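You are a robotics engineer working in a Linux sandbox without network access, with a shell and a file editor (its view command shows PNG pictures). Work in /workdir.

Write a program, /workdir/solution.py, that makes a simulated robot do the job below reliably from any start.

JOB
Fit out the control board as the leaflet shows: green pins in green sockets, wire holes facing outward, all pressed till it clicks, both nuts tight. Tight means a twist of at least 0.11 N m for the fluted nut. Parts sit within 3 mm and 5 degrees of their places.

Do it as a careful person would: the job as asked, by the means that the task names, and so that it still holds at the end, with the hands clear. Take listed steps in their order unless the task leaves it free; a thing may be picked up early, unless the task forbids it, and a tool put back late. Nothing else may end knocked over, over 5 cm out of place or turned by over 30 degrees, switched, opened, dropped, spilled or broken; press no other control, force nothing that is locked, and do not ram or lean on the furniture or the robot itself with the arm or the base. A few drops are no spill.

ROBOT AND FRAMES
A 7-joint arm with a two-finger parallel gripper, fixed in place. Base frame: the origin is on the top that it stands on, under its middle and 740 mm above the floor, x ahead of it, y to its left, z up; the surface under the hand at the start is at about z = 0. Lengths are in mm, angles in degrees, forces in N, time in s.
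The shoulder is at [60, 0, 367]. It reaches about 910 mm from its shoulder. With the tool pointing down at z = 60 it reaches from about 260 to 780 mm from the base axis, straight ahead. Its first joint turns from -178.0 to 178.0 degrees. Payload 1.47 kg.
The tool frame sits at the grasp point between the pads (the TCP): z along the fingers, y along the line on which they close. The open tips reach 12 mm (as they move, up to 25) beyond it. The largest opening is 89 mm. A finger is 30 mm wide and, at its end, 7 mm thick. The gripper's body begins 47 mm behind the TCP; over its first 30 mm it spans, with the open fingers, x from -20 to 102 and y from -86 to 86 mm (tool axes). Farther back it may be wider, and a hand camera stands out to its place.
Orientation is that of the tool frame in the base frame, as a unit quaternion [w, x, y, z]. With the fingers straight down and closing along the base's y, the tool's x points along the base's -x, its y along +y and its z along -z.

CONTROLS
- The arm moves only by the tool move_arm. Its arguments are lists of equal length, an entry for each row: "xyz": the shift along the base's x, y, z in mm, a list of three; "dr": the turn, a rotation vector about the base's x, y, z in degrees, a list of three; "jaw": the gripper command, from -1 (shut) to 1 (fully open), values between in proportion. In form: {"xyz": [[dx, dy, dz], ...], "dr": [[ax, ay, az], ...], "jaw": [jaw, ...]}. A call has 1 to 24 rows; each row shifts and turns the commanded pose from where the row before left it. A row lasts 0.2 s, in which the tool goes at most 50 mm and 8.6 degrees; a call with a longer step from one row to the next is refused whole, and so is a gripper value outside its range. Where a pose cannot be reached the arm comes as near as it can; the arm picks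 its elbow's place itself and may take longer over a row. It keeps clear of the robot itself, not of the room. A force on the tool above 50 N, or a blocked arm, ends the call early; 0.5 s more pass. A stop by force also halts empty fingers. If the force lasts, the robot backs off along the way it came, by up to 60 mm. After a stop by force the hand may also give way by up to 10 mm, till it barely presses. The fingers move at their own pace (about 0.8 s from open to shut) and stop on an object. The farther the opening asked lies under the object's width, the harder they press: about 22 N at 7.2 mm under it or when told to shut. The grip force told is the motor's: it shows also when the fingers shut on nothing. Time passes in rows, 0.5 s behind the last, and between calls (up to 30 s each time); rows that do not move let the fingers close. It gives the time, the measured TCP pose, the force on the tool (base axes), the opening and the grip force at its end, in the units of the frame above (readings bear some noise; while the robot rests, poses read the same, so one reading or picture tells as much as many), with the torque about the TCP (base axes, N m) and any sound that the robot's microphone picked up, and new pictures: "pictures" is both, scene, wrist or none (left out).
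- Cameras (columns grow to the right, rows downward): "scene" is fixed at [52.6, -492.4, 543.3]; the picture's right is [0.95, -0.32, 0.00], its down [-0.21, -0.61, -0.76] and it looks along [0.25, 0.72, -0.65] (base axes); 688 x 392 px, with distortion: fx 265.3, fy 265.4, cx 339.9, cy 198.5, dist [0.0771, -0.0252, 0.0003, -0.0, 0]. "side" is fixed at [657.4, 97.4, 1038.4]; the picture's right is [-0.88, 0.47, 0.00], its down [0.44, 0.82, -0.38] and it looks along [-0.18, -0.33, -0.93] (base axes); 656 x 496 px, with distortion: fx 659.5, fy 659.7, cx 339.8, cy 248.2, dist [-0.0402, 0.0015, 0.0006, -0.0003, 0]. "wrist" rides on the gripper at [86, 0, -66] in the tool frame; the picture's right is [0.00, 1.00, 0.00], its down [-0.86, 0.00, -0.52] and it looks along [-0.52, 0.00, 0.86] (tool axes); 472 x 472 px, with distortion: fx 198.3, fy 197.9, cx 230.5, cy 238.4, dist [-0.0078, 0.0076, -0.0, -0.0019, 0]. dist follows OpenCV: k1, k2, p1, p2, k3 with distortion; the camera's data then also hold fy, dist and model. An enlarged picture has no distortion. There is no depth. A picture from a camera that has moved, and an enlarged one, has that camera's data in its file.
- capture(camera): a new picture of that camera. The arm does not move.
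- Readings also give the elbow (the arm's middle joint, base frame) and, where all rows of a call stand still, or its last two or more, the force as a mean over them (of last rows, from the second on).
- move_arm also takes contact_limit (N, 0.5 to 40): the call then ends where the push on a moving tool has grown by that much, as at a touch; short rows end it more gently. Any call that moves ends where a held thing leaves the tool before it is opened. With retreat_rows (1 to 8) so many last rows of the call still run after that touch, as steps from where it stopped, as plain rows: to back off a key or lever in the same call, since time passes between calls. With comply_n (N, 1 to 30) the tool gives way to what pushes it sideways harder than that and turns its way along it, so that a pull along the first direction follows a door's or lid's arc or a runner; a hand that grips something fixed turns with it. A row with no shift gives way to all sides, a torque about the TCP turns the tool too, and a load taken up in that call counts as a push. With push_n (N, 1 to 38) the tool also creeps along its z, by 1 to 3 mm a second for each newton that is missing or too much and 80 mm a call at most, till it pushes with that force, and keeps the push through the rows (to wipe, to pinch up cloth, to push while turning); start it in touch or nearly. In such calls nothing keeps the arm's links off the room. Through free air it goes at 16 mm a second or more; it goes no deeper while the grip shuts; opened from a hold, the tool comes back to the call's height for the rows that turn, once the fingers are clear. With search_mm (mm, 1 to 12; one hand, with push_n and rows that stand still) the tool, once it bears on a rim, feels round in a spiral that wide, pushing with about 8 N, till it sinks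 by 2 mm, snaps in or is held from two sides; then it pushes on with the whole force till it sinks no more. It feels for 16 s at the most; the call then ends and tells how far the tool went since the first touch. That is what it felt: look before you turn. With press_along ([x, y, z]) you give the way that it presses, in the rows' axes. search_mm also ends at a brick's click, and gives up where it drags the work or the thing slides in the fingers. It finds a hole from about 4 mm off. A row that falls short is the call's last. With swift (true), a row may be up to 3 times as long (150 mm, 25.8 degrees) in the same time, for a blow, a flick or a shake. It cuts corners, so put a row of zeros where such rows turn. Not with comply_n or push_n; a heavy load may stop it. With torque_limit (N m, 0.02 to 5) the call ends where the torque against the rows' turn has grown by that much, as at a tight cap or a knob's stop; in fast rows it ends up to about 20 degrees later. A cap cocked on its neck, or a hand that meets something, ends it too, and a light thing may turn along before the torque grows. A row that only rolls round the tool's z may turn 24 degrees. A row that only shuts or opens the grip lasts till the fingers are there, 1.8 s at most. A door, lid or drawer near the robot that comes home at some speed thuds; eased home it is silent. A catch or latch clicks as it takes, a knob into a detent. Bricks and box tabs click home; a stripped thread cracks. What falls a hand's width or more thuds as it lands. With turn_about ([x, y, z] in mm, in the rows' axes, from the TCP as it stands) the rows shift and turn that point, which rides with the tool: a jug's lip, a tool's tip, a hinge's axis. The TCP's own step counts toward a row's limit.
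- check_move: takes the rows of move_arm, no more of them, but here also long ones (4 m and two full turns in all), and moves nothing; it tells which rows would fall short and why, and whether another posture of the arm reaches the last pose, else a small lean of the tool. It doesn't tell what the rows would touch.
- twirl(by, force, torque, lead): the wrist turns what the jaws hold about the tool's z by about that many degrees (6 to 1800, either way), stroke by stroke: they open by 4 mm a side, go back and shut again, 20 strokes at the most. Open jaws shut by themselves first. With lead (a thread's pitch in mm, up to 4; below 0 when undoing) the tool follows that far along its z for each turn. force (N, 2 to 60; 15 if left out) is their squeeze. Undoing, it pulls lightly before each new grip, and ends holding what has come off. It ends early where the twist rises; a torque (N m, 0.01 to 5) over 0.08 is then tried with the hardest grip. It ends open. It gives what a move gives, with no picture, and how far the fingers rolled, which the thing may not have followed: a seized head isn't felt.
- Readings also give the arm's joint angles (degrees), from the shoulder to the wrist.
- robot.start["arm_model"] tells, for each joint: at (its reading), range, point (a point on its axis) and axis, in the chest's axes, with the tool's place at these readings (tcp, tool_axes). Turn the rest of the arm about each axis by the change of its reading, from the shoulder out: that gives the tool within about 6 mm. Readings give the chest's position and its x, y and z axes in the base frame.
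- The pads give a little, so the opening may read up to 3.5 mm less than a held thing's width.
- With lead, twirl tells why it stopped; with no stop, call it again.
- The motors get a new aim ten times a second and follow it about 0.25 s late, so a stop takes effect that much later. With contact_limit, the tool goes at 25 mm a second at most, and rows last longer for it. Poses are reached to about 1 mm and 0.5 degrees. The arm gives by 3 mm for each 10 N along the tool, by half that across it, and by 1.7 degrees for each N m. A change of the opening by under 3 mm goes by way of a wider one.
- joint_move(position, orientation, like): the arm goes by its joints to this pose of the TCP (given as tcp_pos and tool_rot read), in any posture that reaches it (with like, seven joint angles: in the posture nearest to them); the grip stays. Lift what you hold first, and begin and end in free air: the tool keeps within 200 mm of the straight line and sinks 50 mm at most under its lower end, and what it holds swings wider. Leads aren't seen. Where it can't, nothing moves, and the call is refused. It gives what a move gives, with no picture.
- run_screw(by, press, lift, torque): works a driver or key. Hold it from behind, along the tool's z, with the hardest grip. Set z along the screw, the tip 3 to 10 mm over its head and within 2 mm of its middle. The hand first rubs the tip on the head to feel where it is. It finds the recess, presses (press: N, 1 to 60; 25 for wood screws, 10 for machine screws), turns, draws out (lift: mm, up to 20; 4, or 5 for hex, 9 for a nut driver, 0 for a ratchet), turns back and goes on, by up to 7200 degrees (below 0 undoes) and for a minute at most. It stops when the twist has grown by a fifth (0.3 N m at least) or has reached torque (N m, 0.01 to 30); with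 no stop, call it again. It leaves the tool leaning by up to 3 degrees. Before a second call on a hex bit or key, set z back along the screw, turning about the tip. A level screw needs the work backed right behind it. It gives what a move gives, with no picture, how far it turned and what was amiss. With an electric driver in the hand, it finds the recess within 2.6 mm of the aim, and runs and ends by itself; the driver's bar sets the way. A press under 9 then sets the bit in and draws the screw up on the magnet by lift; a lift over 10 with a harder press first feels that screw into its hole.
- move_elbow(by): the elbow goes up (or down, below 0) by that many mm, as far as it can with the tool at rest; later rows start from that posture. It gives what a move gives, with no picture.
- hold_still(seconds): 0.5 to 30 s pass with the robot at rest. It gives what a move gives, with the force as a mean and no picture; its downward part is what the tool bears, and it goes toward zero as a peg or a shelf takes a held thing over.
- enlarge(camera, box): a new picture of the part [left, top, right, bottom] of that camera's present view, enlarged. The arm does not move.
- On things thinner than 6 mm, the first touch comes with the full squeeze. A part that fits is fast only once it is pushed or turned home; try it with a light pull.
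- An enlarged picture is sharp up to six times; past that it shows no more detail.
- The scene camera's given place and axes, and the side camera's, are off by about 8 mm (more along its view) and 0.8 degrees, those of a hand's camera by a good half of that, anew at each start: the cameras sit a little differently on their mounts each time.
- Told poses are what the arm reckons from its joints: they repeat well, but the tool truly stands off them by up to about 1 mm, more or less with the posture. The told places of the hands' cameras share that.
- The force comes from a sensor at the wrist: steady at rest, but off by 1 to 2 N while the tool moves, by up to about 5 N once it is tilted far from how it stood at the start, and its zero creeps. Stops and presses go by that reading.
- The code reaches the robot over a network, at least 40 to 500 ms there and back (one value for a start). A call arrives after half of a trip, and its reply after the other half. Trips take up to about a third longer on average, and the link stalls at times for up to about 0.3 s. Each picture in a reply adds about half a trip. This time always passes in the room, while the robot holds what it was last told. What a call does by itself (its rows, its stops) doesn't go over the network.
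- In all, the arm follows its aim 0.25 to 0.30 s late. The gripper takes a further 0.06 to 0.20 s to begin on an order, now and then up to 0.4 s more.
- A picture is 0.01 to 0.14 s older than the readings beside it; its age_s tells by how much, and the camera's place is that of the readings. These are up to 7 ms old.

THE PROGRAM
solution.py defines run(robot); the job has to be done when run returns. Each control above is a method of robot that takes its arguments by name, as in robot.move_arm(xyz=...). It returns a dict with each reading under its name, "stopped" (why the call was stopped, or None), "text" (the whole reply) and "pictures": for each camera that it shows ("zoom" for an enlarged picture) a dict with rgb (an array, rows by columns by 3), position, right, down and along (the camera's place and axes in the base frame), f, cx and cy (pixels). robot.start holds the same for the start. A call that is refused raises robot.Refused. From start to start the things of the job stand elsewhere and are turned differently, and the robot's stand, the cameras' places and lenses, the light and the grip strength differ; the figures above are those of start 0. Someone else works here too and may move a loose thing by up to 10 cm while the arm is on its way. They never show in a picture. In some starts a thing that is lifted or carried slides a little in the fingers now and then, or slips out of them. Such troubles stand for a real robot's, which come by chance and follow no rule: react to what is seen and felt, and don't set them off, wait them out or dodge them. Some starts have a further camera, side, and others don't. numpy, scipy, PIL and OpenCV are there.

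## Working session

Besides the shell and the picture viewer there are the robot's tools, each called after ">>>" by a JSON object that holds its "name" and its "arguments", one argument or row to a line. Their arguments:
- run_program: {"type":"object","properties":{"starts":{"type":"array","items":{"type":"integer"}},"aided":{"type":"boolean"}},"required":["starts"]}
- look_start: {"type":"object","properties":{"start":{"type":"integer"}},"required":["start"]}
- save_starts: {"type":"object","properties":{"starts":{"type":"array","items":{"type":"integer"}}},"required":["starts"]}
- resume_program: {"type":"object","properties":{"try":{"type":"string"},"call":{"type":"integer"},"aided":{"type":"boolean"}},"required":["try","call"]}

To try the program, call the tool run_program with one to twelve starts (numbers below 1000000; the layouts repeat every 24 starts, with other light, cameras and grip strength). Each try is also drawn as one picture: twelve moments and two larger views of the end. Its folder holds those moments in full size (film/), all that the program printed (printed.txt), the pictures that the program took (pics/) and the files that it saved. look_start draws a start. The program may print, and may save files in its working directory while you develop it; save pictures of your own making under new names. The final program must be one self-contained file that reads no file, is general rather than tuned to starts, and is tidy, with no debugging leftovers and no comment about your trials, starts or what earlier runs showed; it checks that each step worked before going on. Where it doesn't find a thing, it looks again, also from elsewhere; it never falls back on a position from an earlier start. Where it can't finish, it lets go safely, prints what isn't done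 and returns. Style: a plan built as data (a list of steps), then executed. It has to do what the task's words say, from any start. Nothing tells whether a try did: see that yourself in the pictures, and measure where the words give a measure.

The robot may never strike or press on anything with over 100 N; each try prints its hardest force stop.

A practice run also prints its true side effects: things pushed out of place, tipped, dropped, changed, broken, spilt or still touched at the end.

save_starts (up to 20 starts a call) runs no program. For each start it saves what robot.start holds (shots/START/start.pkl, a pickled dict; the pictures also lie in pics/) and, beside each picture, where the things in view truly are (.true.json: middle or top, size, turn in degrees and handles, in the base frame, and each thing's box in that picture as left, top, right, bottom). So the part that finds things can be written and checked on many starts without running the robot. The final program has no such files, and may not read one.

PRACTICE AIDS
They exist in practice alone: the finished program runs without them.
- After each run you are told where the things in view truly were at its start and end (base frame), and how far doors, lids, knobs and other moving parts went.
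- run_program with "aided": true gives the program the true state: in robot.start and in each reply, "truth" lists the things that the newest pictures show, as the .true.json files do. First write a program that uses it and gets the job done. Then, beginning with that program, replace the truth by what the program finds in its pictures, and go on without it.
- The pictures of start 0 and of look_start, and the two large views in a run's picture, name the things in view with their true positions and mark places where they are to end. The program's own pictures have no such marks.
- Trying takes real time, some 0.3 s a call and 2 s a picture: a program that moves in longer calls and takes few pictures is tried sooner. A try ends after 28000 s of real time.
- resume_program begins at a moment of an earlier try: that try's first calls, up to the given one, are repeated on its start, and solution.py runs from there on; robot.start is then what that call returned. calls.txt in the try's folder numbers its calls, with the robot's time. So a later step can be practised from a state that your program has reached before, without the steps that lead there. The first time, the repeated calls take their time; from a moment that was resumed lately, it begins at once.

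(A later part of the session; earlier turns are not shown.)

```bash
cd /workdir && cat src/k_fit.py src/l_plan.py
```

```text
# ---------------------------------------------------------------- fitting parts

TIGHT, THREAD_PITCH, STROKE, NUT_WIDTH = 0.15, 0.8, 160, 20.7
SEARCH_RADII = 1.5, 2, 3
TRIES = 20


class Step:
    """A part to be fitted.

    seat: its pose on the board. rise: how far above that it first meets its socket or stud.
    put: brings the held part there. fasten: makes it fast once it stands there, if it needs that.
    """

    def __init__(self, name, kind, seat, rise, put, fasten=None):
        self.name, self.kind, self.seat, self.rise, self.put, self.fasten = name, kind, seat, rise, put, fasten


class Fitter(Hand):
    """Carries out the steps of the plan, and tries again where one goes wrong."""

    def check_place(self, step, slack):
        self.check_board((self.room.board @ step.seat)[:3, 3] + step.rise * UP, max(55, step.kind.body.radius + 10), slack)

    def line_up(self, step, seat):
        """Brings the held part to just above its place; gives the height of the TCP when it is home."""
        hold, room = self.hold, self.room
        for gap, slack, tries in ((7, 5, 1), (3, 2, 6)):
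            self.check_room(room.board @ seat)
            self.check_place(step, slack)
            self.feel_way(hold.tool_for(room.board @ shift(z=step.rise + gap) @ seat), tries)
        return hold.tool_for(room.board @ seat)[2, 3]

    def height_left(self, seat):
        """How far the held part still is above its seat; endlessly far if it has been pushed askew."""
        if not self.arm.clicked:
            self.arm.wait()
        if self.arm.clicked:
            return 0.0
        self.check_hold()
        offset = six_of(inv(self.room.board @ seat) @ self.arm.pose @ self.hold.pose)
        return max(offset[2], 0.0) if norm(offset[:2]) < 3.5 and norm(offset[3:5]) < 10 else np.inf

    def lower_in(self, step, seat, force, bite=2, must_click=False):
        """Lowers the held part into its socket or onto its stud, at least by the bite, and lets go.

        Where it lands on the rim it is pushed, then made to feel round, then lined up anew.
        """
        arm, rim = self.arm, step.rise - bite
        self.hover(self.hold.tool_for(self.room.board @ seat))
        for radius in SEARCH_RADII:
            home = self.line_up(step, seat)
            self.lower(home - 5, force)
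            if rim < self.height_left(seat) < np.inf:
                arm.wait(6, push_n=force, press_along=[0, 0, -1])
                if rim < self.height_left(seat) < np.inf:
                    arm.wait(4, push_n=force, press_along=[0, 0, -1], search_mm=radius)
                if not arm.clicked:
                    self.lower(home - 5, force / 2)
                if not arm.clicked:
                    self.check_place(step, 6)
            if must_click and not arm.clicked:
                self.lower(home - 7, force + 4)
            left = self.height_left(seat)
            if arm.clicked or left < rim and (not must_click or radius == SEARCH_RADII[-1]):
                return self.let_go(self.room.board @ shift(z=left) @ seat)
            if arm.move(shift(z=home + step.rise + 12 - arm.pose[2, 3]) @ arm.pose, pace=2, contact_limit=8):
                break
        raise Trouble("the part found no way in")

    def click_on(self, step, seat):
        self.lower_in(step, seat, 9, must_click=True)

    def push_on(self, step, seat):
        self.lower_in(step, seat, 14, must_click=True)

    def plug_in(self, step, seat):
        self.lower_in(step, seat, 9)

    def slip_on(self, step, seat):
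        self.lower_in(step, seat, 5, bite=10)

    def press_home(self, step, thing):
        """Presses on the part's top with the fingertips, unless it has clicked already."""
        arm, body = self.arm, step.kind.body
        if arm.clicked:
            return
        opening = max(0.0, 2 * body.high[:2].min() - 16)
        thing.pose = self.room.board @ step.seat
        tops = [shift(z=body.high[2] + tip_reach(opening)) @ turn(z=yaw) @ TOOL_DOWN for yaw in (0, 180, 25, -25, 155, -155)]
        top = next((top for top in tops if self.has_room(shift(z=3) @ thing.pose @ top, opening, opening)), None)
        if top is None:
            raise Trouble("there is no room to press the part")
        arm.grip(opening)
        self.hover(thing.pose @ top)
        self.check_board(thing.pose[:3, 3], 55, 3)
        tool = self.room.board @ step.seat @ top
        self.feel_way(shift(z=step.rise + 3) @ tool, tries=3)
        self.lower(tool[2, 3] - 7, 14)
        if not arm.clicked:
            self.lower(tool[2, 3] - 10, 20)
        self.draw_back()
        if not (arm.clicked or thing.has_clicked):
            raise Trouble("the part did not click home")

    def has_turning_room(self, tool):
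        sweep = [turned_about(tool[:3, 3], z=-yaw) @ tool for yaw in range(-10, STROKE + 20, 20)]
        return self.room.posture(*sweep) is not None and all(self.has_room(pose, NUT_WIDTH + 10, NUT_WIDTH + 12) for pose in sweep)

    def turned_for_strokes(self, step, tool):
        """The nut's seat, turned so that the tool (a pose in the nut's frame) has room for whole strokes from there."""
        seats = [step.seat @ turn(z=yaw) for yaw in range(0, 360, 15)]
        seats.sort(key=lambda seat: norm(six_of(inv(self.arm.pose) @ self.room.board @ seat @ tool)[3:]))
        seat = next((seat for seat in seats if self.has_turning_room(self.room.board @ shift(z=2) @ seat @ tool)), None)
        if seat is None:
            raise Trouble("there is no room to turn the nut")
        return seat

    def start_thread(self, step, _):
        """Sets the held nut on its stud and gives it a first turn under a light push."""
        arm, hold = self.arm, self.hold
        seat = self.turned_for_strokes(step, inv(hold.pose))
        self.hover(hold.tool_for(self.room.board @ seat))
        self.lower(self.line_up(step, seat), 3)
        if not self.is_holding():
            raise Trouble("the nut has slipped out of the fingers")
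        place = self.room.board @ shift(z=step.rise - 1) @ seat
        arm.rows(np.zeros((20, 3)), [[0, 0, -STROKE / 20]] * 20, push_n=4, turn_about=((place - arm.pose)[:3, 3] * [1, 1, 0]).tolist())
        self.let_go(place @ turn(z=-STROKE))

    def tighten(self, step, thing):
        """Runs the nut down its stud till the twist has risen to what is asked."""
        grip = shift(z=4.5 + tip_reach(NUT_WIDTH)) @ TOOL_DOWN
        for _ in range(4):
            seat = self.turned_for_strokes(step, grip)
            self.arm.grip(NUT_WIDTH + 10)
            self.hover(self.room.board @ seat @ grip)
            self.height_seen(step, thing)
            self.feel_way(shift(z=15) @ self.room.board @ seat @ grip)
            self.feel_way(self.room.board @ seat @ grip, tries=3)
            tight = self.arm.twirl(1300, TIGHT, THREAD_PITCH)
            self.draw_back()
            if tight:
                return
        raise Trouble("the nut did not get tight")

    def height_seen(self, step, thing):
        """How far above its seat the part is seen to stand."""
        room, body = self.room, step.kind.body
        self.check_board((room.board @ step.seat)[:3, 3], max(55, body.radius + 10), 5)
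        seat = room.board @ step.seat
        view, others = self.look_at(body, seat), self.scene(thing)
        guesses = product((0, 4), (0, 12, 24)) if step.kind is NUT else [(0, 0)]
        best = max((sight(body, seat @ shift(z=height) @ turn(z=yaw), view, [0.5, 0.5, 2, 1, 1, 3], others) for height, yaw in guesses),
                   key=Sighting.merit)
        if best.merit() < (0.35 if thing.has_clicked else 0.65):
            raise Trouble("the part is not seen in its place")
        return best.pose[2, 3] - seat[2, 3]

    def standing_in(self, step):
        """The loose part that is seen to stand in the step's place, unless it has been tried enough to make it fast."""
        room, body = self.room, step.kind.body
        for thing in [thing for thing in room.loose if thing.kind is step.kind and thing.tries < 2]:
            if norm((thing.middle() - (room.board @ step.seat)[:3, 3])[:2]) < 8 and self.scout.look_down_on(thing.middle(), 60, 220):
                self.check_board(thing.middle(), 70, 5)
                self.look_again(thing, 4)
                offsets = [six_of(inv(room.board @ step.seat @ alike) @ thing.pose) for alike in step.kind.symmetries]
                if any(norm(offset[:2]) < 1.6 and norm(offset[3:5]) < 8 and abs(offset[5]) < 20 for offset in offsets):
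                    return thing
        return None

    def choose(self, step):
        """The part to take for a step, and how; one that lies on the board comes first."""
        room = self.room
        if all(thing.kind is not step.kind for thing in room.loose):
            if not any(self.scout.seek(step.kind, room.board[:3, 3], aside) for aside in (12, -12)):
                raise Defeat(f"no {step.kind.name} was found")
        things = [thing for thing in room.loose if thing.kind is step.kind]
        things = list(filter(room.is_on_board, things)) or things
        things.sort(key=lambda thing: abs(norm(thing.middle() - self.arm.kinematics.foot) - 500))
        for shunned, share, thing in product([self.shunned, ()] if self.shunned else [()], (1, 0.6), things):
            carry = None if thing.askew else Planner(room, thing, step.seat, share * step.kind.firm, shunned).first_carry()
            if carry:
                return thing, carry
        for thing in things:
            carry = Planner(room, thing, step.seat, 0, self.shunned).rough_carry()
            if carry:
                return thing, carry
        self.drag_clear(things[0])
        for thing in things:
            self.lose(thing)
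        raise Trouble(f"the {step.kind.name} could not be gripped where it lay")

    def fetch(self, step):
        """Takes a part to the step's place, with a new grip on the way where that is needed."""
        for _ in range(8):
            thing, carry = self.choose(step)
            if not self.pick_up(thing, carry):
                continue
            if self.heed_pops():
                raise Trouble("a fitted part has come loose")
            if carry.goal is None:
                self.lay_aside()
                self.seek_lost()
            elif carry.goal.onward:
                self.set_down(carry.goal.pose, carry.goal.rest)
            else:
                step.put(self, step, inv(self.room.board) @ carry.goal.pose)
                return thing
        raise Trouble("the part could not be brought into a fit grip")

    def heed_pops(self):
        """Where something was heard to come loose, the clicked parts next to the fingers count as loose again."""
        room, before = self.room, len(self.room.fitted)
        while self.arm.pops:
            fingers = KDTree(self.arm.pops.pop())
            for step in [step for step in room.fitted if step.fasten is Fitter.press_home]:
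                if fingers.query(apply(room.board @ step.seat, step.kind.body.outline))[0].min() < 5:
                    room.fitted.remove(step)
                    room.loose.append(Thing(step.kind, room.board @ step.seat, has_clicked=True))
        return len(room.fitted) < before

    def attempt(self, step):
        self.arm.clicked = False
        thing = self.standing_in(step) or self.fetch(step)
        thing.tries += 1
        if step.fasten:
            step.fasten(self, step, thing)
        thing.has_clicked |= self.arm.clicked
        if self.height_seen(step, thing) > 2.5:
            raise Trouble("the part stands too high")
        self.room.loose.remove(thing)
        self.room.fitted.append(step)
        self.shunned.clear()

    def seek_lost(self):
        while self.lost:
            thing = self.lost.pop()
            self.scout.seek(thing.kind, thing.middle() * [1, 1, 0])

    def recover(self):
        self.free_hand()
        self.scout.follow_board()
        self.seek_lost()

    def still_to_do(self, plan):
        self.heed_pops()
        return [step for step in plan if step not in self.room.fitted]

    def work_through(self, plan):
        failures, upset = Counter(), False
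        while self.still_to_do(plan):
            step = self.still_to_do(plan)[0]
            try:
                if upset:
                    self.recover()
                self.attempt(step)
                upset = False
            except Trouble as trouble:
                print(f"{step.name}: {trouble}")
                self.shunned.append(self.aim)
                failures[step], upset = failures[step] + 1, True
                if failures[step] == TRIES:
                    raise Defeat(f"{step.name} failed {TRIES} times") from trouble

    def withdraw(self):
        """Leaves the hand empty and clear of the board."""
        for _ in range(3):
            try:
                self.free_hand()
                return self.scout.travel(self.scout.station(self.scout.bearing, DOWNWARD))
            except Trouble as trouble:
                print(f"withdrawing: {trouble}")
                self.shunned.append(self.aim)
        if self.is_holding():
            self.lower(15, 2.5)
            self.let_go(self.arm.pose @ self.hold.pose)


# ---------------------------------------------------------------- the plan

def module(name, kind, socket, put=Fitter.click_on):
    return Step(name, kind, shift(*socket) @ shift(z=-6.1), 6.1, put, Fitter.press_home)


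def plug(name, kind, socket, depth):
    return Step(name, kind, shift(*socket, POCKET_TOP - depth), depth, Fitter.plug_in, Fitter.press_home)


def on_studs(name, kind, place, height, put=Fitter.slip_on, fasten=None):
    return Step(name, kind, shift(*place, height), STUD_TOP - height, put, fasten)


BRACKET_MIDDLE, SPACER_TOP = np.mean(STUDS, axis=0), PCB_TOP + 31.8
BRACKET_TOP = SPACER_TOP + 8
PLAN = [
    module("driver in X", AXIS_DRIVER, DRIVER_SOCKETS[0]),
    module("driver in Y", AXIS_DRIVER, DRIVER_SOCKETS[1]),
    module("driver in Z", AXIS_DRIVER, DRIVER_SOCKETS[2]),
    module("driver in E0", EXTRUDER_DRIVER, DRIVER_SOCKETS[3]),
    module("driver in E1", EXTRUDER_DRIVER, DRIVER_SOCKETS[4]),
    plug("terminal block in IN", GREEN_TERMINAL, TERMINAL_SOCKETS[0], 8),
    plug("terminal block in BED", GREEN_TERMINAL, TERMINAL_SOCKETS[1], 8),
    plug("terminal block in HOT", ORANGE_TERMINAL, TERMINAL_SOCKETS[2], 8),
    plug("fuse in 15A", BLUE_FUSE, FUSE_SOCKETS[0], 6.7),
    plug("fuse in 10A", RED_FUSE, FUSE_SOCKETS[1], 6.7),
    module("radio module", RADIO, RADIO_SOCKET, Fitter.push_on),
    on_studs("first spacer", SPACER, STUDS[0], PCB_TOP),
    on_studs("second spacer", SPACER, STUDS[1], PCB_TOP),
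    on_studs("fan bracket", BRACKET, BRACKET_MIDDLE, SPACER_TOP),
    on_studs("first nut", NUT, STUDS[0], BRACKET_TOP, Fitter.start_thread, Fitter.tighten),
    on_studs("second nut", NUT, STUDS[1], BRACKET_TOP, Fitter.start_thread, Fitter.tighten),
    Step("fan", FAN, shift(*BRACKET_MIDDLE, BRACKET_TOP), 5, Fitter.click_on, Fitter.press_home),
]


def run(robot):
    fitter = Fitter(robot)
    try:
        fitter.scout.survey([step.kind for step in PLAN])
        fitter.work_through(PLAN)
    except (Trouble, Defeat) as trouble:
        print(f"Stopped: {trouble}.")
    fitter.withdraw()
    undone = [step.name for step in fitter.still_to_do(PLAN)]
    print("Not done: " + ", ".join(undone) if undone else "The board is fitted out.")
```

```bash
cd /workdir && cat src/j_hand.py src/e_arm.py
```

```text
# ---------------------------------------------------------------- picking up and setting down

SQUEEZE, DRAG = 8.0, 30.0
AT_REST, PROPPED, ASKEW = [3, 3, 0.02, 0.05, 0.05, 4], [3, 3, 0.5, 4, 4, 4], [3, 3, 3, 8, 8, 4]


class Hold:
    """A part in the fingers: its pose in the tool frame, as first taken and as it is now; and the tries to put it back."""

    def __init__(self, thing, width, pose, marks):
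        self.thing, self.body, self.width, self.marks = thing, thing.kind.body, width, marks
        self.taken, self.pose, self.tries = pose, pose, 0

    def span(self):
        """The opening that clears the whole part."""
        return 2 * np.abs(apply(self.pose, self.body.points)[:, 1]).max()

    def tool_for(self, pose):
        return pose @ inv(self.pose)


def farthest_shift(body, before, after):
    return norm(apply(before, body.points) - apply(after, body.points), axis=1).max()


class Hand:
    """Takes parts from the bench and moves them about, by sight and touch.

    aim: the pose that the hand last made for. shunned: the latest aims that ended in trouble.
    """

    def __init__(self, robot):
        self.arm = Arm(robot)
        self.eye, self.room = Eye(robot, self.arm), Room(self.arm.kinematics)
        self.scout, self.hold, self.lost = Scout(self.arm, self.eye, self.room), None, []
        self.aim, self.shunned = self.arm.pose, deque(maxlen=2)

    def scene(self, without=None):
        return [(fingers_body(self.arm.opening), self.arm.pose)] + self.room.scene(without)

    def look_at(self, body, pose, margin=5):
        return self.eye.look(apply(pose, body.middle), 1.15 * body.radius + margin)

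    def has_room(self, tool, width, opening, without=None):
        """Whether the hand can get to a pose along its own axis without touching anything."""
        points = self.room.obstacles(without) - [0, 0, 0, 0.8]
        return (room_ahead(tool, hand_boxes(width, opening), points, 0, np.zeros(1), DRAW_BACK)[0] > -1
                and self.room.posture(tool, hover_over(tool)) is not None)

    def hover(self, tool):
        self.aim, joints = tool, self.room.posture(tool, hover_over(tool))
        if joints is None:
            raise Trouble("the place is out of reach")
        self.scout.travel(hover_over(tool), joints, self.hold and apply(self.hold.pose, self.hold.body.points))

    def feel_way(self, goal, tries=1):
        """Goes to a goal close by and stops at any touch; further tries work against the play of the joints."""
        for tried in range(tries):
            if self.arm.move(goal, pace=5, contact_limit=4):
                raise Trouble(f"the hand was stopped: {self.arm.reading['stopped']}")
            askew = np.radians(six_of(goal @ inv(self.arm.pose))[5]) * (self.hold.body.radius if self.hold else 0)
            if norm([*(goal - self.arm.pose)[:2, 3], askew]) < 0.4 + 0.08 * tried:
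                break

    def lower(self, height, force):
        """Goes down gently to a height of the TCP; True if it met that force on the way."""
        return self.arm.move(shift(z=height - self.arm.pose[2, 3]) @ self.arm.pose, pace=0.8, contact_limit=force) is not None

    def draw_back(self):
        away = hover_over(self.arm.pose)
        if not self.arm.move(self.arm.pose @ shift(z=-25), pace=5, contact_limit=8):
            self.arm.move(away)

    def check_board(self, point, radius, slack):
        room, hold = self.room, self.hold
        view = self.eye.look(point, radius)
        others = self.scene()[:1] + room.scene()[1:] + ([(hold.body, self.arm.pose @ hold.pose)] if hold else [])
        sighting = sight_board(room.board, view, [2, 2, 0.04, 0.1, 0.1, 0.7], others, slack)
        if sighting.merit() < 0.47 or sighting.agreement < 0:
            raise Trouble("the board is not where it was seen")
        room.move_board(sighting.pose)

    def look_again(self, thing, slack):
        """Brings the pose of a loose part up to date; with much slack it may also have tilted, turned or toppled."""
        kind, body = thing.kind, thing.kind.body
        view, others = self.look_at(body, thing.pose, 2 * slack), self.scene(thing)
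        best = sight(body, thing.pose, view, PROPPED if thing.askew else AT_REST, others, slack)
        if slack > 3:
            level = shift(z=apply(thing.pose, body.points)[:, 2].min() - BENCH_TOP) if self.room.is_on_board(thing) else np.eye(4)
            rests = [level @ rest for rest in (kind.rests[:1] if best.quality > 0.6 else kind.rests)]
            rival = search(body, rests, view, thing.middle(), 2 * slack, others)
            best = rival if rival.merit() > best.merit() + 0.08 else best
            rival = sight(body, best.pose, view, ASKEW, others)
            if rival.merit() > best.merit() + 0.12:
                best, thing.askew = rival, True
        if best.quality < 0.6 and not best.is_convincing():
            self.lose(thing)
            raise Trouble(f"the {kind.name} is not where it was expected")
        thing.pose = best.pose

    def pick_up(self, thing, carry):
        """Takes a part with the planned grip; False if it lies otherwise than the plan assumed."""
        arm, body, planned = self.arm, thing.kind.body, thing.pose
        self.hover(planned @ carry.tool)
        arm.grip(carry.opening)
        if self.room.is_on_board(thing):
            self.check_board(thing.middle(), 70, 5)
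        self.look_again(thing, 4)
        if farthest_shift(body, planned, thing.pose) > 3 + 0.05 * body.radius:
            return False
        self.feel_way(thing.pose @ carry.tool @ shift(z=-28))
        self.look_again(thing, 2)
        self.close_on(thing, carry)
        lifted = hover_over(arm.pose)
        if arm.move(shift(z=LIFT) @ arm.pose, pace=5, contact_limit=8) or arm.move(lifted, pace=15) or not self.is_holding():
            raise Trouble(f"the {thing.kind.name} did not come up with the hand")
        return True

    def close_on(self, thing, carry):
        arm, body = self.arm, thing.kind.body
        goal, bottom = thing.pose @ carry.tool, apply(thing.pose, body.points)[:, 2].min()
        for perch in self.room.perches(thing.kind):
            if norm(perch[:3, 3] - thing.middle()) < 8:
                goal = goal @ shift(y=np.clip(apply(inv(goal), perch[:3, 3])[1], -2, 2))
        line_of_sight = self.eye.camera(arm.pose)[:3, 3] - thing.middle()
        self.feel_way(shift(z=3) @ goal, tries=3)
        on_bench = bottom < 2 and fingertip_height(goal, carry.width) < bottom + 1.5
        if self.lower(goal[2, 3] - (2.5 if on_bench else 0), 2.5):
            if arm.pose[2, 3] > goal[2, 3] + 2.5:
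                raise Trouble("the fingers were stopped short of the part")
            if on_bench:
                higher = fingertip_height(arm.pose, arm.opening) - bottom
                felt = shift(*line_of_sight * higher / line_of_sight[2])
                thing.pose, goal = felt @ thing.pose, felt @ goal
            arm.move(shift(z=0.2 + tip_reach(carry.width) - tip_reach(arm.opening)) @ arm.pose)
        arm.grip(carry.width - SQUEEZE)
        if not -3.5 < arm.opening - carry.width < 2:
            arm.grip(carry.opening)
            raise Trouble(f"the fingers did not close on the {thing.kind.name} as planned")
        view, others = self.look_at(body, thing.pose), self.scene(thing)
        centred = carry.tool @ motion(six_of(inv(goal) @ arm.pose) * [1, 0, 1, 0, 1, 0])
        standing = sight(body, arm.pose @ inv(centred), view, [1.5, 1.5, 0.03, 0.1, 0.1, 0.3], others, 1.5)
        marks = edge_marks(body, standing.pose, view, fingers_body(arm.opening), arm.pose)
        self.room.loose.remove(thing)
        self.hold = Hold(thing, arm.opening, inv(arm.pose) @ standing.pose, marks)

    def drags(self, thing):
        """Poses of the shut hand with a fingertip's edge on the part, each with a shift toward more room; the best first."""
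        body, points, foot = thing.kind.body, self.room.obstacles(thing), self.arm.kinematics.foot
        outline = apply(thing.pose, body.outline)
        top = np.r_[apply(thing.pose, body.weight)[:2], outline[:, 2].max()]
        walls = KDTree(points[points[:, 2] > min(outline[:, 2].min() + 2, PCB_TOP), :2])

        def merit(way):
            space = [min(walls.query((outline + part * way)[:, :2])[0].min(), 15) for part in (0.15, 0.3, 0.6, 1)]
            return sum(space) - 0.1 * abs(norm(top + way - foot) - 500)

        for way, lean, yaw in product(sorted(ring(0, DRAG), key=merit)[:-6:-1], (30, -30, 50), (180, 140, 220, 100, 260, 50, 310, 0)):
            tool = shift(*top) @ turn(z=heading(top - foot) + yaw) @ turn(y=lean) @ TOOL_DOWN @ shift(15 * np.sign(lean), 0, -tip_reach(0))
            if not is_like(tool, self.shunned) and all(self.has_room(shift(*part * way) @ tool, 0, 0, thing) for part in (0, 0.5, 1)):
                yield tool, way

    def drag_clear(self, thing):
        """Drags a part that can't be gripped where it lies; it is to be looked for again afterwards."""
        arm, planned = self.arm, thing.middle()
        for tool, way in islice(self.drags(thing), 1):
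            self.hover(tool)
            arm.grip(FULL_OPENING / 2)
            self.look_again(thing, 4)
            if norm(thing.middle() - planned) < 4:
                tool = shift(*thing.middle() - planned) @ tool
                arm.grip(0)
                self.feel_way(shift(z=6) @ tool, tries=2)
                if self.lower(tool[2, 3] - 6, 2):
                    arm.rows([way / 15] * 15, np.zeros((15, 3)), push_n=3, press_along=[0, 0, -1], contact_limit=5)
                self.draw_back()

    def is_holding(self):
        return self.hold is not None and self.arm.opening > self.hold.width - 0.75 * SQUEEZE

    def check_hold(self):
        """Looks how the part sits in the fingers; True if it has slid, and then the hold is brought up to date."""
        arm, hold = self.arm, self.hold
        if not self.is_holding():
            raise Trouble(f"the {hold.thing.kind.name} has slipped out of the fingers")
        view = self.look_at(hold.body, arm.pose @ hold.taken)
        points = apply(arm.pose, hold.marks.points)
        shown = cast(self.room.board_scene(), view, view.project(points))[0] > view.depth(points) + 3
        if shown.sum() > 20:
            slide, gain = slide_of(Marks(hold.marks.points[shown], hold.marks.normals[shown]), view, arm.pose)
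            hold.pose = slide @ hold.taken if gain > 0.1 else hold.taken
        return farthest_shift(hold.body, hold.taken, hold.pose) > 1

    def give_up_hold(self, pose):
        thing, self.hold = self.hold.thing, None
        thing.pose, thing.askew, thing.tries, thing.has_clicked = pose, False, 0, False
        self.room.loose.append(thing)

    def let_go(self, pose, opening=0.0):
        self.arm.grip(max(opening, self.hold.width + FINGER_PLAY))
        self.give_up_hold(pose)
        self.draw_back()

    def check_room(self, pose):
        """Makes sure that the part is still held so that it can be brought to a pose."""
        hold = self.hold
        if self.check_hold() and not self.has_room(shift(z=1) @ hold.tool_for(pose), hold.width, hold.width + FINGER_PLAY):
            raise Trouble("the part has slid too far in the fingers")

    def set_down(self, pose, rest):
        """Lets the held part go in a pose, from which it is to come to rest in another or the same."""
        hold, fall = self.hold, inv(pose) @ rest
        self.hover(hold.tool_for(pose))
        if self.room.is_over_board(pose[:3, 3], 3):
            board = self.room.board
            self.check_board(pose[:3, 3], 70, 5)
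            pose = self.room.board @ inv(board) @ pose
        self.check_room(pose)
        goal = hold.tool_for(pose)
        self.feel_way(shift(z=LIFT) @ goal)
        self.feel_way(shift(z=6) @ goal, tries=3)
        self.lower(goal[2, 3] - 4, 2.5)
        if self.arm.pose[2, 3] > goal[2, 3] + 4:
            raise Trouble("the hand was stopped before the part was down")
        self.let_go(pose @ fall, hold.span() + 4)
        self.look_again(hold.thing, 4)

    def spare_stands(self):
        """Poses in which the held part can be set down: where it lay, on a terminal block or at a spare spot."""
        room, hold, kind = self.room, self.hold, self.hold.thing.kind
        poses = [] if room.is_on_board(hold.thing) else [hold.thing.pose]
        poses += [perch @ turn(z=yaw) @ kind.rests[0] @ alike for perch, alike, yaw in product(room.perches(kind), kind.symmetries, (0, 180))]
        poses += [shift(*spot) @ turn(z=yaw) @ rest @ alike
                  for rest, spot, alike, yaw in product(kind.rests, room.spare_spots(), kind.symmetries, range(0, 360, 45))]
        for pose in poses:
            tool = hold.tool_for(pose)
            if tool[2, 2] < -0.3 and abs(tool[2, 1]) < 0.3 and fingertip_height(tool, hold.width) > -1.5:
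                if not is_like(tool, self.shunned) and self.has_room(shift(z=3) @ tool, hold.width, hold.width + FINGER_PLAY):
                    yield pose

    def lay_aside(self):
        """Lowers the hand onto the bench at a spare spot and opens it, however the part sits in the fingers."""
        for spot, yaw in product(self.room.spare_spots(), (180, 135, 225, 90, 270)):
            tool = shift(*spot + 60 * UP) @ turn(z=heading(spot - self.arm.kinematics.foot) + yaw) @ TOOL_DOWN
            if self.has_room(tool, self.hold.width, FULL_OPENING):
                self.hover(tool)
                self.feel_way(tool)
                self.lower(15, 2.5)
                thing = self.hold.thing
                self.let_go(self.arm.pose @ self.hold.pose, FULL_OPENING / 2)
                return self.lose(thing)
        raise Trouble("there is no room to lay the part aside")

    def lose(self, thing):
        self.room.loose.remove(thing)
        self.lost.append(thing)

    def free_hand(self):
        """Gets the hand clear and empty."""
        arm, hold = self.arm, self.hold
        if self.is_holding():
            if arm.move(shift(z=max(0.0, 135 - arm.pose[2, 3])) @ arm.pose, pace=5, contact_limit=8) and self.is_holding():
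                return self.let_go(arm.pose @ hold.pose)
        if self.is_holding():
            hold.tries += 1
            pose = next(self.spare_stands(), None) if hold.tries <= 2 else None
            return self.lay_aside() if pose is None else self.set_down(pose, pose)
        if hold:
            self.give_up_hold(arm.pose @ hold.pose)
            self.lose(hold.thing)
        if arm.pose[2, 3] < 120:
            self.draw_back()


# ---------------------------------------------------------------- the arm

def pose_of_reading(reading):
    w, x, y, z = reading["tool_rot"]
    pose = shift(*reading["tcp_pos"])
    pose[:3, :3] = Rotation.from_quat([x, y, z, w]).as_matrix()
    return pose


def pose_of_camera(picture):
    pose = shift(*picture["position"])
    pose[:3, :3] = Rotation.from_matrix(np.c_[picture["right"], picture["down"], picture["along"]]).as_matrix()
    return pose


def jaw_for(opening):
    return float(np.clip(2 * opening / FULL_OPENING - 1, -1, 1))


class Kinematics:
    """The arm's joints, after the model that the robot gives of itself."""

    def __init__(self, start):
        model, chest = start["arm_model"], np.array(start["chest position"])
        self.at, self.range = np.array(model["at"]), np.array(model["range"])
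        self.points, self.axes = np.array(model["point"]) + chest, np.array(model["axis"])
        self.tool = shift(*(model["tcp"] + chest))
        self.tool[:3, :3] = Rotation.from_matrix(np.transpose(model["tool_axes"])).as_matrix()
        self.foot = self.points[0] * [1, 1, 0]

    def forward(self, joints):
        """The tool's pose, and a point on each joint's axis and its direction."""
        turns = Rotation.from_rotvec(self.axes * (joints - self.at)[:, None], degrees=True).as_matrix()
        pose, points, axes = np.eye(4), [], []
        for rotation, point, axis in zip(turns, self.points, self.axes):
            points.append(apply(pose, point))
            axes.append(pose[:3, :3] @ axis)
            pose[:3, 3] += pose[:3, :3] @ (point - rotation @ point)
            pose[:3, :3] = pose[:3, :3] @ rotation
        return pose @ self.tool, np.array(points), np.array(axes)

    def refine(self, goal, joints, margin=6.0):
        """Joint angles near the given ones that put the tool at the goal, or None."""
        low, high = self.range[:, 0] + margin, self.range[:, 1] - margin
        low[3] = 14.0
        for _ in range(40):
            pose, points, axes = self.forward(joints)
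            error = np.r_[goal[:3, 3] - pose[:3, 3], 4 * six_of(goal @ inv(pose))[3:]]
            if norm(error) < 0.3:
                return joints
            slope = np.r_[np.radians(np.cross(axes, pose[:3, 3] - points)).T, 4 * axes.T]
            for _ in range(2):
                change = slope.T @ np.linalg.solve(slope @ slope.T + 0.02 * np.eye(6), error)
                slope = slope * ~((joints <= low) & (change < 0) | (joints >= high) & (change > 0))
            joints = np.clip(joints + change * min(1, 25 / max(np.abs(change).max(), 1e-9)), low, high)
        return None

    def solve(self, goal):
        """An elbow-up posture for the goal, or None."""
        wrist = apply(goal, [0, 0, -247]) - self.foot
        if norm(wrist - self.points[0] * UP) > 730:
            return None
        swing = heading(wrist)
        bend = np.interp(norm(wrist[:2]), [200, 500, 720], [160, 120, 50])
        for roll, pitch in ((0, 45), (0, -45), (80, 45), (-80, 45)):
            joints = np.array([swing, (150 - bend) * 0.6 + 10, 0, bend, roll, pitch, 0.0])
            local = inv(self.forward(joints)[0]) @ goal
            joints[6] = np.clip(heading(local[:2, 0] + [local[1, 1], -local[0, 1]]), -165, 165)
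            joints = self.refine(goal, joints)
            if joints is not None and abs(joints[2]) < 70 and joints[5] > -35:
                return joints
        return None


class Trouble(Exception):
    """Something went wrong in a step; it may be tried again."""


class Defeat(Exception):
    """The work can't go on."""


class Arm:
    """The arm and its gripper, with their latest readings.

    clicked: a part was heard to click home. pops: where the fingers were when a part was heard to come loose.
    """

    def __init__(self, robot):
        self.robot, self.kinematics = robot, Kinematics(robot.start)
        self.jaw, self.clicked, self.pops = jaw_for(robot.start["gripper_width"]), False, []
        self.note(robot.start)

    def note(self, reading):
        heard = reading.get("heard", "")
        if "pop" in heard:
            self.pops.append(apply(self.pose, fingers_body(self.opening).outline))
        if "pop" in heard or "snap" in heard:
            self.clicked = heard.rfind("snap") > heard.rfind("pop")
        self.reading, self.pose, self.opening = reading, pose_of_reading(reading), reading["gripper_width"]
        self.joints = np.array(reading["joint angles"])
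        return reading

    def rows(self, shifts, turns, **options):
        return self.note(self.robot.move_arm(xyz=np.array(shifts, float).tolist(), dr=np.array(turns, float).tolist(),
                                             jaw=[self.jaw] * len(shifts), **options))

    def wait(self, count=1, **options):
        return self.rows(np.zeros((count, 3)), np.zeros((count, 3)), **options)

    def grip(self, opening):
        self.jaw = jaw_for(opening)
        self.wait()

    def follow(self, poses, **options):
        """Goes through the poses, one in each row; tells why it was stopped, if it was."""
        steps = [np.r_[b[:3, 3] - a[:3, 3], six_of(b @ inv(a))[3:]] for a, b in zip([self.pose] + poses, poses)]
        for done in range(0, len(steps), 23):
            rows = np.array(steps[done:done + 23] + [np.zeros(6)])
            if self.rows(rows[:, :3], rows[:, 3:], **options)["stopped"]:
                return self.reading["stopped"]
        return None

    def move(self, goal, pace=30.0, **options):
        """Goes straight to the goal at so many mm a row; tells why it was stopped, if it was."""
        way, spin = goal[:3, 3] - self.pose[:3, 3], six_of(goal @ inv(self.pose))[3:]
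        parts = np.linspace(0, 1, int(max(norm(way) / pace, norm(spin) / 6)) + 2)[1:]
        return self.follow([shift(*part * way) @ turned_about(self.pose[:3, 3], *part * spin) @ self.pose for part in parts], **options)

    def twirl(self, angle, torque, lead):
        """Turns what is between the fingers, and leaves them open; True if the twist rose to the torque."""
        stopped = self.note(self.robot.twirl(by=angle, force=15, torque=torque, lead=lead))["stopped"]
        self.jaw = jaw_for(self.opening)
        if stopped and "torque asked for" not in stopped:
            raise Trouble(f"the turning was stopped: {stopped}")
        return bool(stopped)

    def swing(self, joints, goal, splits=2):
        """Goes by the joints, in shorter legs if need be, or else leads the tool along the way that it would take by them."""
        x, y, z, w = Rotation.from_matrix(goal[:3, :3]).as_quat()
        try:
            self.note(self.robot.joint_move(position=goal[:3, 3].tolist(), orientation=[w, x, y, z], like=joints.tolist()))
            stopped = self.reading["stopped"] or self.wait()["stopped"]
        except self.robot.Refused:
            if splits:
                midway = (self.joints + joints) / 2
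                self.swing(midway, self.kinematics.forward(midway)[0], splits - 1)
                return self.swing(joints, goal, splits - 1)
            postures = np.linspace(self.joints, joints, int(np.abs(joints - self.joints).sum() / 6) + 3)[1:]
            stopped = self.follow([self.kinematics.forward(posture)[0] for posture in postures])
        if stopped or norm((goal - self.pose)[:3, 3]) > 10:
            raise Trouble(f"the arm did not get there: {stopped}")
```

```bash
cd /workdir && cat src/g_kinds.py src/h_room.py
```

```text
# ---------------------------------------------------------------- kinds of part, and how they can be held

FINGER_PLAY = 7.0
SIDE_STEPS = np.arange(-20.0, 21.0)

# Two opposite faces: the turn of their normal from the part's y, their distance and their extent,
# the slope of the normal, and the steps in which the hand's pitch about it is tried.
Pinch = namedtuple("Pinch", "angle width breadth bottom top slope stride", defaults=[0, 15])
# The deepest useful pose of the tool in the part's frame, the face's square millimetres in the tool's
# x and z, and the room that the part itself leaves the hand.
Grip = namedtuple("Grip", "tool width boxes face room")


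def room_ahead(tool, boxes, points, floor, steps=SIDE_STEPS, behind=0.0):
    """How far the hand may go along its z (below 0: must draw back), for each step along its x.

    points: x, y, z and the margin to keep from each. behind: so much of the way there must be free too.
    """
    up = tool[2, :3]
    height = (np.where(up > 0, boxes[:, 0], boxes[:, 1]) @ up).min() + tool[2, 3] - floor
    room = (height + steps * up[0]) / max(-up[2], 0.05)
    local = np.c_[apply(inv(tool), points[:, :3]), points[:, 3]]
    x, y, z, margin = local[(np.abs(local[:, :3] - [25, 0, -160]) < [130, 115, 205]).all(1)].T
    for low, high in boxes:
        near = (y + margin > low[1]) & (y - margin < high[1]) & (z + margin > low[2] - behind) & (z - margin < high[2])
        if near.any():
            inside = np.abs(x[near, None] - steps - (low[0] + high[0]) / 2) < (high[0] - low[0]) / 2 + margin[near, None]
            room = np.minimum(room, np.where(inside, (z - margin - high[2])[near, None], np.inf).min(0))
    return room


def with_margin(points, margin):
    return np.c_[points, np.full(len(points), margin)]


def grips_at(body, pinch):
    across, along = np.arange(0.5 - pinch.breadth / 2, pinch.breadth / 2), np.arange(pinch.top - 0.5, pinch.bottom, -1)
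    frame = shift(z=along.mean()) @ turn(z=pinch.angle) @ turn(x=pinch.slope)
    face = apply(frame, [(x, 0, z) for x in across for z in along - along.mean()])
    boxes, grips = hand_boxes(pinch.width, pinch.width + FINGER_PLAY), []
    for pitch in range(-180, 180, pinch.stride):
        tool = frame @ turn(y=pitch) @ TOOL_DOWN
        depths = apply(inv(tool), face)[:, 2]
        tool = tool @ shift(z=min(depths.max() + 4, depths.min() + 18) - tip_reach(pinch.width))
        room = room_ahead(tool, boxes, with_margin(body.outline, 0.7), -1e6)
        grips.append(Grip(tool, pinch.width, boxes, apply(inv(tool), face)[:, ::2], np.minimum(room, 0)))
    return grips


def resting_poses(body, symmetries):
    """The different ways in which a body can lie on the bench, the most upright first."""
    planes = np.unique(ConvexHull(body.points).equations.round(4) + 0.0, axis=0)
    normals, heights = planes[:, :3], -(planes[:, :3] @ body.weight + planes[:, 3])
    nudged = [normals @ turn(*nudge)[:3, :3] for nudge in np.r_[6 * np.eye(3), -6 * np.eye(3)]]
    steady = np.all([(tilted @ normals.T / heights).argmax(1) == np.arange(len(planes)) for tilted in nudged], axis=0)
    downs = []
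    for down in sorted(normals[steady], key=lambda n: (n[2], -abs(n[0]))):
        if all(angle_between(down, alike[:3, :3] @ other) > 17 for other in downs for alike in symmetries):
            downs.append(down)
    poses = []
    for down in downs:
        pose = facing_down(down)
        poses.append(shift(*-apply(pose, body.weight)[:2], BENCH_TOP - apply(pose, body.points)[:, 2].min()) @ pose)
    return poses


def tipped_poses(body, rest):
    """Poses just above the bench from which a body, let go, rocks back into a resting pose."""
    points = apply(rest, body.points)
    for way in ring(0, 1)[::6]:
        edge = (points[points[:, 2] < BENCH_TOP + 0.1] @ way).max()
        angle = 0.55 * heading([apply(rest, body.weight)[2], edge])
        pose = turned_about(edge * way, *angle * np.cross(UP, way)) @ rest
        yield shift(z=BENCH_TOP + 3 - apply(pose, body.points)[:, 2].min()) @ pose


class Kind:
    """A kind of part.

    folds: how often a turn repeats it. lean: how far the hand may lean when fitting it. firm: the mm² that
    the pads should hold then. perches: it is too flat to be taken firmly from the bench, and is first laid on a terminal block.
    """

    def __init__(self, name, body, colours, pinches, folds=1, lean=30, two_ended=False, firm=26, perches=False):
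        self.name, self.body, self.colours, self.lean = name, body, [COLOUR_NAMES.index(c) for c in colours], lean
        self.firm, self.perches = firm, perches
        self.symmetries = [turn(z=360 * k / folds) for k in range(folds)]
        angles = sorted({(360 * k // folds + half) % 360 for k in range(folds) for half in (0, 180)})
        self.grips = [g for pinch in pinches for a in angles for g in grips_at(body, pinch._replace(angle=pinch.angle + a))]
        if two_ended:
            self.symmetries += [alike @ turned_about(body.middle, y=180) for alike in self.symmetries]
        self.rests = resting_poses(body, self.symmetries)


DRIVER_PINCHES = [Pinch(0, 13.9, 9, 10.2, 22), Pinch(90, 8.9, 14, 10.2, 22), Pinch(0, 20.4, 16, 8.2, 10.2), Pinch(90, 16.7, 20, 8.2, 10.2)]
TERMINAL_PINCHES = [Pinch(0, 11.9, 14, 8.5, 22.5), Pinch(90, 15.4, 11, 8.5, 22.5)]
FUSE_PINCHES = [Pinch(0, 18.8, 5, 7, 19, stride=10), Pinch(0, 19, 5, 5, 14, slope=90)] + [Pinch(0, 25, 5, 6, 13, slope=a) for a in (-48, 48)]
AXIS_DRIVER = Kind("axis driver", driver_body("purple"), ["purple"], DRIVER_PINCHES)
EXTRUDER_DRIVER = Kind("extruder driver", driver_body("red"), ["red"], DRIVER_PINCHES)
GREEN_TERMINAL = Kind("green terminal block", terminal_body("green"), ["green"], TERMINAL_PINCHES)
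ORANGE_TERMINAL = Kind("orange terminal block", terminal_body("orange"), ["orange"], TERMINAL_PINCHES)
BLUE_FUSE = Kind("blue fuse", fuse_body("blue"), ["blue"], FUSE_PINCHES, folds=2, firm=35, perches=True)
RED_FUSE = Kind("red fuse", fuse_body("red"), ["red"], FUSE_PINCHES, folds=2, firm=35, perches=True)
RADIO = Kind("radio module", radio_body(), ["white", "metal"], [Pinch(0, 24.9, 16, 8.2, 10.2), Pinch(90, 16.6, 20, 7.2, 10.2)])
SPACER = Kind("spacer", spacer_body(), ["yellow"], [Pinch(0, 14, 5, 0, 31.6)], folds=12, two_ended=True)
BRACKET = Kind("fan bracket", bracket_body(), ["lime"], [Pinch(0, 45.8, 20, 0, 8)], folds=2, lean=15)
NUT = Kind("fluted nut", nut_body(), ["black"], [Pinch(0, 20.7, 6, 0, 11)], folds=10, lean=0)
FAN = Kind("fan", fan_body(), ["black", "yellow"], [Pinch(0, 40, 20, 0, 10)], folds=4, lean=15)


# ---------------------------------------------------------------- what stands on the bench, and ways past it

LIFT, DRAW_BACK = 20.0, 70.0
LEAST_AREA = 11


def is_within(body, pose, points, margin):
    local = apply(inv(pose), points)
    return ((local > body.low - margin) & (local < body.high + margin)).all(1)


class Thing:
    """A loose part and its pose.

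    askew: it rests on something unforeseen, so that its pose is only roughly known.
    tries: how often it has been tried to make it fast there. has_clicked: it was heard to click there.
    """

    def __init__(self, kind, pose, askew=False, has_clicked=False):
        self.kind, self.pose, self.askew, self.tries, self.has_clicked = kind, pose, askew, 0, has_clicked

    def middle(self):
        return apply(self.pose, self.kind.body.middle)


class Room:
    """All that is known to take up space: the board, the parts, tall furniture and low clutter."""

    def __init__(self, kinematics):
        self.kinematics, self.board, self.loose, self.fitted = kinematics, None, [], []
        self.clutter, self.bare = np.zeros((0, 3)), np.zeros((0, 3))
        self.set_tall(np.zeros((0, 3)))

    def set_tall(self, points):
        column = [apply(turn(z=a), [55, 0, z]) + self.kinematics.foot for a in range(0, 360, 20) for z in range(120, 440, 20)]
        self.tall = np.r_[points, column]
        self.tall_tree = KDTree(self.tall)

    def is_over_board(self, point, margin):
        return is_within(BOARD, self.board, [point * [1, 1, 0]], margin)[0]

    def is_on_board(self, thing):
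        return self.is_over_board(thing.middle(), 3)

    def move_board(self, pose):
        for thing in filter(self.is_on_board, self.loose):
            thing.pose = pose @ inv(self.board) @ thing.pose
        self.board = pose

    def board_scene(self):
        return [] if self.board is None else [(BOARD, self.board)] + [(step.kind.body, self.board @ step.seat) for step in self.fitted]

    def scene(self, without=None):
        return self.board_scene() + [(thing.kind.body, thing.pose) for thing in self.loose if thing is not without]

    def obstacles(self, without=None):
        fixed = [with_margin(apply(pose, body.outline), 0.8) for body, pose in self.board_scene()]
        loose = [with_margin(apply(t.pose, t.kind.body.outline), 2.5) for t in self.loose if t is not without]
        return np.concatenate(fixed + loose + [with_margin(self.clutter, 1.5), with_margin(self.tall, 11)])

    def spare_spots(self, without=None):
        """A few roomy places within easy reach, where a part can be set down."""
        reach = norm((self.bare - self.kinematics.foot)[:, :2], axis=1)
        places = self.bare[(reach > 380) & (reach < 590)]
        if not len(places):
            return []
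        space = KDTree(self.obstacles(without)[:, :2]).query(places[:, :2])[0]
        merit = np.minimum(space, 90) - 0.05 * norm(places - self.board[:3, 3], axis=1)
        spots = []
        for k in np.argsort(-merit):
            if space[k] > 35 and len(spots) < 3 and all(norm(places[k] - spot) > 70 for spot in spots):
                spots.append(places[k] * [1, 1, 0])
        return spots

    def perches(self, kind):
        """The tops of the fitted terminal blocks, if this kind of part is laid on them."""
        return [self.board @ step.seat @ shift(z=step.kind.body.high[2] - BENCH_TOP) for step in self.fitted
                if kind.perches and step.kind in (GREEN_TERMINAL, ORANGE_TERMINAL)]

    def is_in_view(self, place, tool):
        return self.tall_tree.query(np.linspace(place, apply(tool, CAMERA_PLACE), 25))[0].min() > 13

    def clearance(self, joints):
        """By how many mm the arm's links keep farther off the bench, tall things and its own column than they must."""
        points = self.kinematics.forward(joints)[1]
        links = np.concatenate([np.linspace(points[a], points[b], 8) for a, b in ((3, 4), (5, 6))])
        wrist = points[4] - self.kinematics.foot
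        return min(links[:, 2].min() - 75, self.tall_tree.query(links)[0].min() - 68, max(norm(wrist[:2]) - 185, wrist[2] - 450))

    def posture(self, *tools, spare=0.0):
        """Joint angles for the last pose, if the arm reaches all of them in turn and stays clear."""
        joints = None
        for tool in tools:
            joints = self.kinematics.solve(tool) if joints is None else self.kinematics.refine(tool, joints)
            if joints is None or self.clearance(joints) < spare:
                return None
        return joints

    def way_is_clear(self, start, end, boxes, points, extra):
        """Whether hand and arm stay clear while the joints turn evenly; midway by an extra margin."""
        ends = np.array([self.kinematics.forward(joints)[0][:3, 3] for joints in (start, end)])
        least = min(self.clearance(start), 0) - 2
        for joints in np.linspace(start, end, int(np.abs(end - start).max() / 3) + 3)[1:-1]:
            tool = self.kinematics.forward(joints)[0]
            margin = min(extra, 0.2 * norm(ends - tool[:3, 3], axis=1).min()) - 0.5
            if room_ahead(tool, boxes, points + [0, 0, 0, margin], 15, np.zeros(1))[0] < 0 or self.clearance(joints) < least:
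                return False
        return True


def hover_over(tool):
    return shift(z=LIFT) @ tool @ shift(z=-DRAW_BACK)


def is_like(tool, others):
    return any(norm((tool - other)[:3, 3]) < 25 and np.trace(tool[:3, :3].T @ other[:3, :3]) > 2.9 for other in others)


class Stand:
    """A pose that a part has or is to have, with the cost of each grip that is possible there.

    rest: its pose once it is let go there. onward: for a stand on the way, tells whether the part gets on from there.
    """

    def __init__(self, kind, pose, rest, lean, room, points, onward):
        self.kind, self.pose, self.rest, self.points, self.onward, self.rooms = kind, pose, rest, points, onward, {}
        self.floor = min(apply(rest, kind.body.points)[:, 2].min(), room.board[2, 3] + PCB_TOP) + 0.6
        self.way = tuple(pose[2].round(1))
        tools = pose @ np.array([grip.tool for grip in kind.grips])
        leans = np.degrees(np.arccos(np.clip(-tools[:, 2, 2], -1, 1)))
        across = turn(z=heading(pose[:3, 3] - room.kinematics.foot) - 90)[:3, 0]
        costs = 0.6 * (leans / 30) ** 2 + 0.15 * (1 + tools[:, :3, 1] @ across)
        self.costs = {k: costs[k] for k in np.flatnonzero((leans < lean + 4) & (np.abs(tools[:, 2, 1]) < 0.33))}

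    def floor_room(self, k):
        return room_ahead(self.pose @ self.kind.grips[k].tool, self.kind.grips[k].boxes, self.points[:0], self.floor)

    def room(self, k):
        if k not in self.rooms:
            grip = self.kind.grips[k]
            self.rooms[k] = room_ahead(self.pose @ grip.tool, grip.boxes, self.points, self.floor, behind=DRAW_BACK)
        return self.rooms[k]


# Carrying a part from where it is to a goal, or with no goal to a spare spot: the tool's pose in the part's frame,
# the width that is pinched, and the opening on the way in.
Carry = namedtuple("Carry", "cost tool width opening goal")


def firmest_hold(grip, room):
    """The step along x and the depth at which the pads hold most of the face, and that area."""
    pad_end = np.maximum(room, -40) + tip_reach(grip.width) - 1.4
    inside = np.minimum(15 - np.abs(grip.face[:, :1] - SIDE_STEPS), pad_end - grip.face[:, 1:])
    areas = np.clip(inside + 0.5, 0, 1).sum(0)
    best = (areas * (1 - 0.004 * np.abs(SIDE_STEPS))).argmax()
    return grip.tool @ shift(SIDE_STEPS[best], 0, room[best]), areas[best]


def rough_pinches(outline, frame):
    """Pinches that close along a frame's y on opposite spots of any shape: how well each holds, the tool's pose and the width."""
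    x, y, z = apply(inv(frame), outline).T
    for side, depth in product((0, -7, 7, -11, 11, -14, 14, -17, 17), z.min() + np.array([3, 4.5, 6, 8, 10, 13])):
        inside = np.minimum(15 - np.abs(x - side), depth - z)
        touched = y[inside > -1]
        if len(touched) and np.ptp(touched) > 4:
            low, high = touched.min(), touched.max()
            spots = [np.c_[x, z, inside][(inside > 1.5) & (np.abs(y - end) < 0.8)] for end in (low, high)]
            if all(map(len, spots)):
                gaps = np.max([a.min(0) - b.max(0) for a, b in (spots, spots[::-1])], axis=0)
                skew = norm(np.maximum(gaps[:2], 0)) / (high - low)
                hold = min(np.sqrt(min(len(spot), 8)) / 2 + min(spot[:, 2].max(), 6) / 3 - norm(spot[:, :2].mean(0)) / 15 for spot in spots)
                if skew < 0.3:
                    yield hold - 4 * skew, frame @ shift(side, (low + high) / 2, depth - tip_reach(high - low)), high - low


class Planner:
    """Chooses how to take a part to its seat: in one go, or setting it down on the way.

    firm: the mm² that the pads are to hold at the seat. shunned: poses of the tool that are not to be used.
    """

    def __init__(self, room, thing, seat, firm, shunned):
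        self.room, self.kind, self.firm, self.shunned = room, thing.kind, firm, shunned
        self.points, self.spots, self.stages = room.obstacles(thing), room.spare_spots(thing), {}
        self.start = self.stand(thing.pose)
        self.seats = [self.stand(room.board @ seat @ alike, self.kind.lean) for alike in self.kind.symmetries]

    def stand(self, pose, lean=70, onward=None, rest=None):
        return Stand(self.kind, pose, pose if rest is None else rest, lean, self.room, self.points, onward)

    def best_carry(self, start, goals, least):
        pairs = sorted((cost + goal.costs[k], n, k) for n, goal in enumerate(goals) for k, cost in start.costs.items() if k in goal.costs)
        best, limit, hopeless = None, np.inf, set()
        for cost, n, k in pairs:
            grip, goal = self.kind.grips[k], goals[n]
            if cost + 25 / len(grip.face) >= limit or k in hopeless or (k, goal.way) in hopeless:
                continue
            room = np.minimum(grip.room, start.room(k))
            if firmest_hold(grip, np.minimum(room, goal.floor_room(k)))[1] < least:
                hopeless.add((k, goal.way))
                continue
            tool, area = firmest_hold(grip, np.minimum(room, goal.room(k)))
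            if area < least or cost + 25 / area >= limit:
                continue
            if not self.works(start, tool):
                hopeless.add(k)
            elif self.works(goal, tool) and (goal.onward is None or goal.onward()):
                best = Carry(cost + 25 / area, tool, grip.width, grip.width + FINGER_PLAY, goal)
                limit = best.cost - 0.1
        return best

    def works(self, stand, grip):
        tool, middle = stand.pose @ grip, apply(stand.pose, self.kind.body.middle)
        return (not is_like(tool, self.shunned) and all(self.room.is_in_view(middle, pose) for pose in (tool, hover_over(tool)))
                and self.room.posture(shift(z=-3) @ tool, hover_over(tool), spare=7) is not None)

    def stage(self, level):
        """Stands on the terminal blocks (level 0), or at the spare spots in one way of lying each: at rest, and tipped.

        Each tells whether the part gets on from there by way of lower levels.
        """
        if level not in self.stages:
            rest, (plain, tipped) = self.kind.rests[max(level - 1, 0)], self.stages.setdefault(level, ([], []))
            tips = list(tipped_poses(self.kind.body, rest)) if level else []
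            for place, yaw in product([shift(*spot) for spot in self.spots] if level else self.room.perches(self.kind),
                                      range(0, 360, 30 if level else 180)):
                place = place @ turn(z=yaw)
                onward = cache(lambda n=len(plain): self.next_carry(plain[n], level) is not None)
                plain.append(self.stand(place @ rest, onward=onward))
                tipped += [self.stand(place @ tip, onward=onward, rest=place @ rest) for tip in tips]
        return self.stages[level]

    def next_carry(self, start, levels):
        carry = self.best_carry(start, self.seats, self.firm)
        for level, tier in product(range(levels), (0, 1)):
            carry = carry or self.best_carry(start, self.stage(level)[tier], LEAST_AREA)
        return carry

    def first_carry(self):
        down = self.start.pose[2, :3]
        gaps = [min(angle_between(down, alike[:3, :3] @ rest[2, :3]) for alike in self.kind.symmetries) for rest in self.kind.rests]
        return self.next_carry(self.start, int(np.argmin(gaps)) + 2)

    def rough_carry(self):
        """Any pinch that is good enough to move the part to a spare spot, however it lies."""
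        pose, body, pinches = self.start.pose, self.kind.body, []
        centre, outline = apply(pose, body.weight), apply(pose, body.outline)
        ground = relief(self.room.board_scene(), centre - 50, centre + 50, 2.5).reshape(-1, 3)
        near = np.r_[self.points[norm(self.points[:, :3] - centre, axis=1) < 60], with_margin(ground, 0.3)]
        for yaw, roll, lean in product(range(0, 180, 10), (0, -12, 12, -25, 25), range(-60, 61, 15)):
            frame = shift(*centre) @ turn(z=yaw) @ turn(x=roll) @ turn(y=lean) @ TOOL_DOWN
            pinches += [((lean / 50) ** 2 + abs(roll) / 50 - hold, tool, width) for hold, tool, width in rough_pinches(outline, frame)]
        pinches.sort(key=lambda pinch: pinch[0])
        for play, (cost, tool, width) in product((FINGER_PLAY - 1, 3.5), pinches):
            boxes = hand_boxes(width, width + play)
            if room_ahead(tool, boxes[:6], near, 0, np.zeros(1), DRAW_BACK)[0] >= 0:
                for turned in sorted((tool, tool @ turn(z=180)), key=lambda turned: turned[:3, 0] @ (centre - self.room.kinematics.foot)):
                    if room_ahead(turned, boxes, self.points, 0, np.zeros(1), DRAW_BACK)[0] >= 0 and self.works(self.start, inv(pose) @ turned):
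                        return Carry(cost, inv(pose) @ turned, width, width + play, None)
        return None
```

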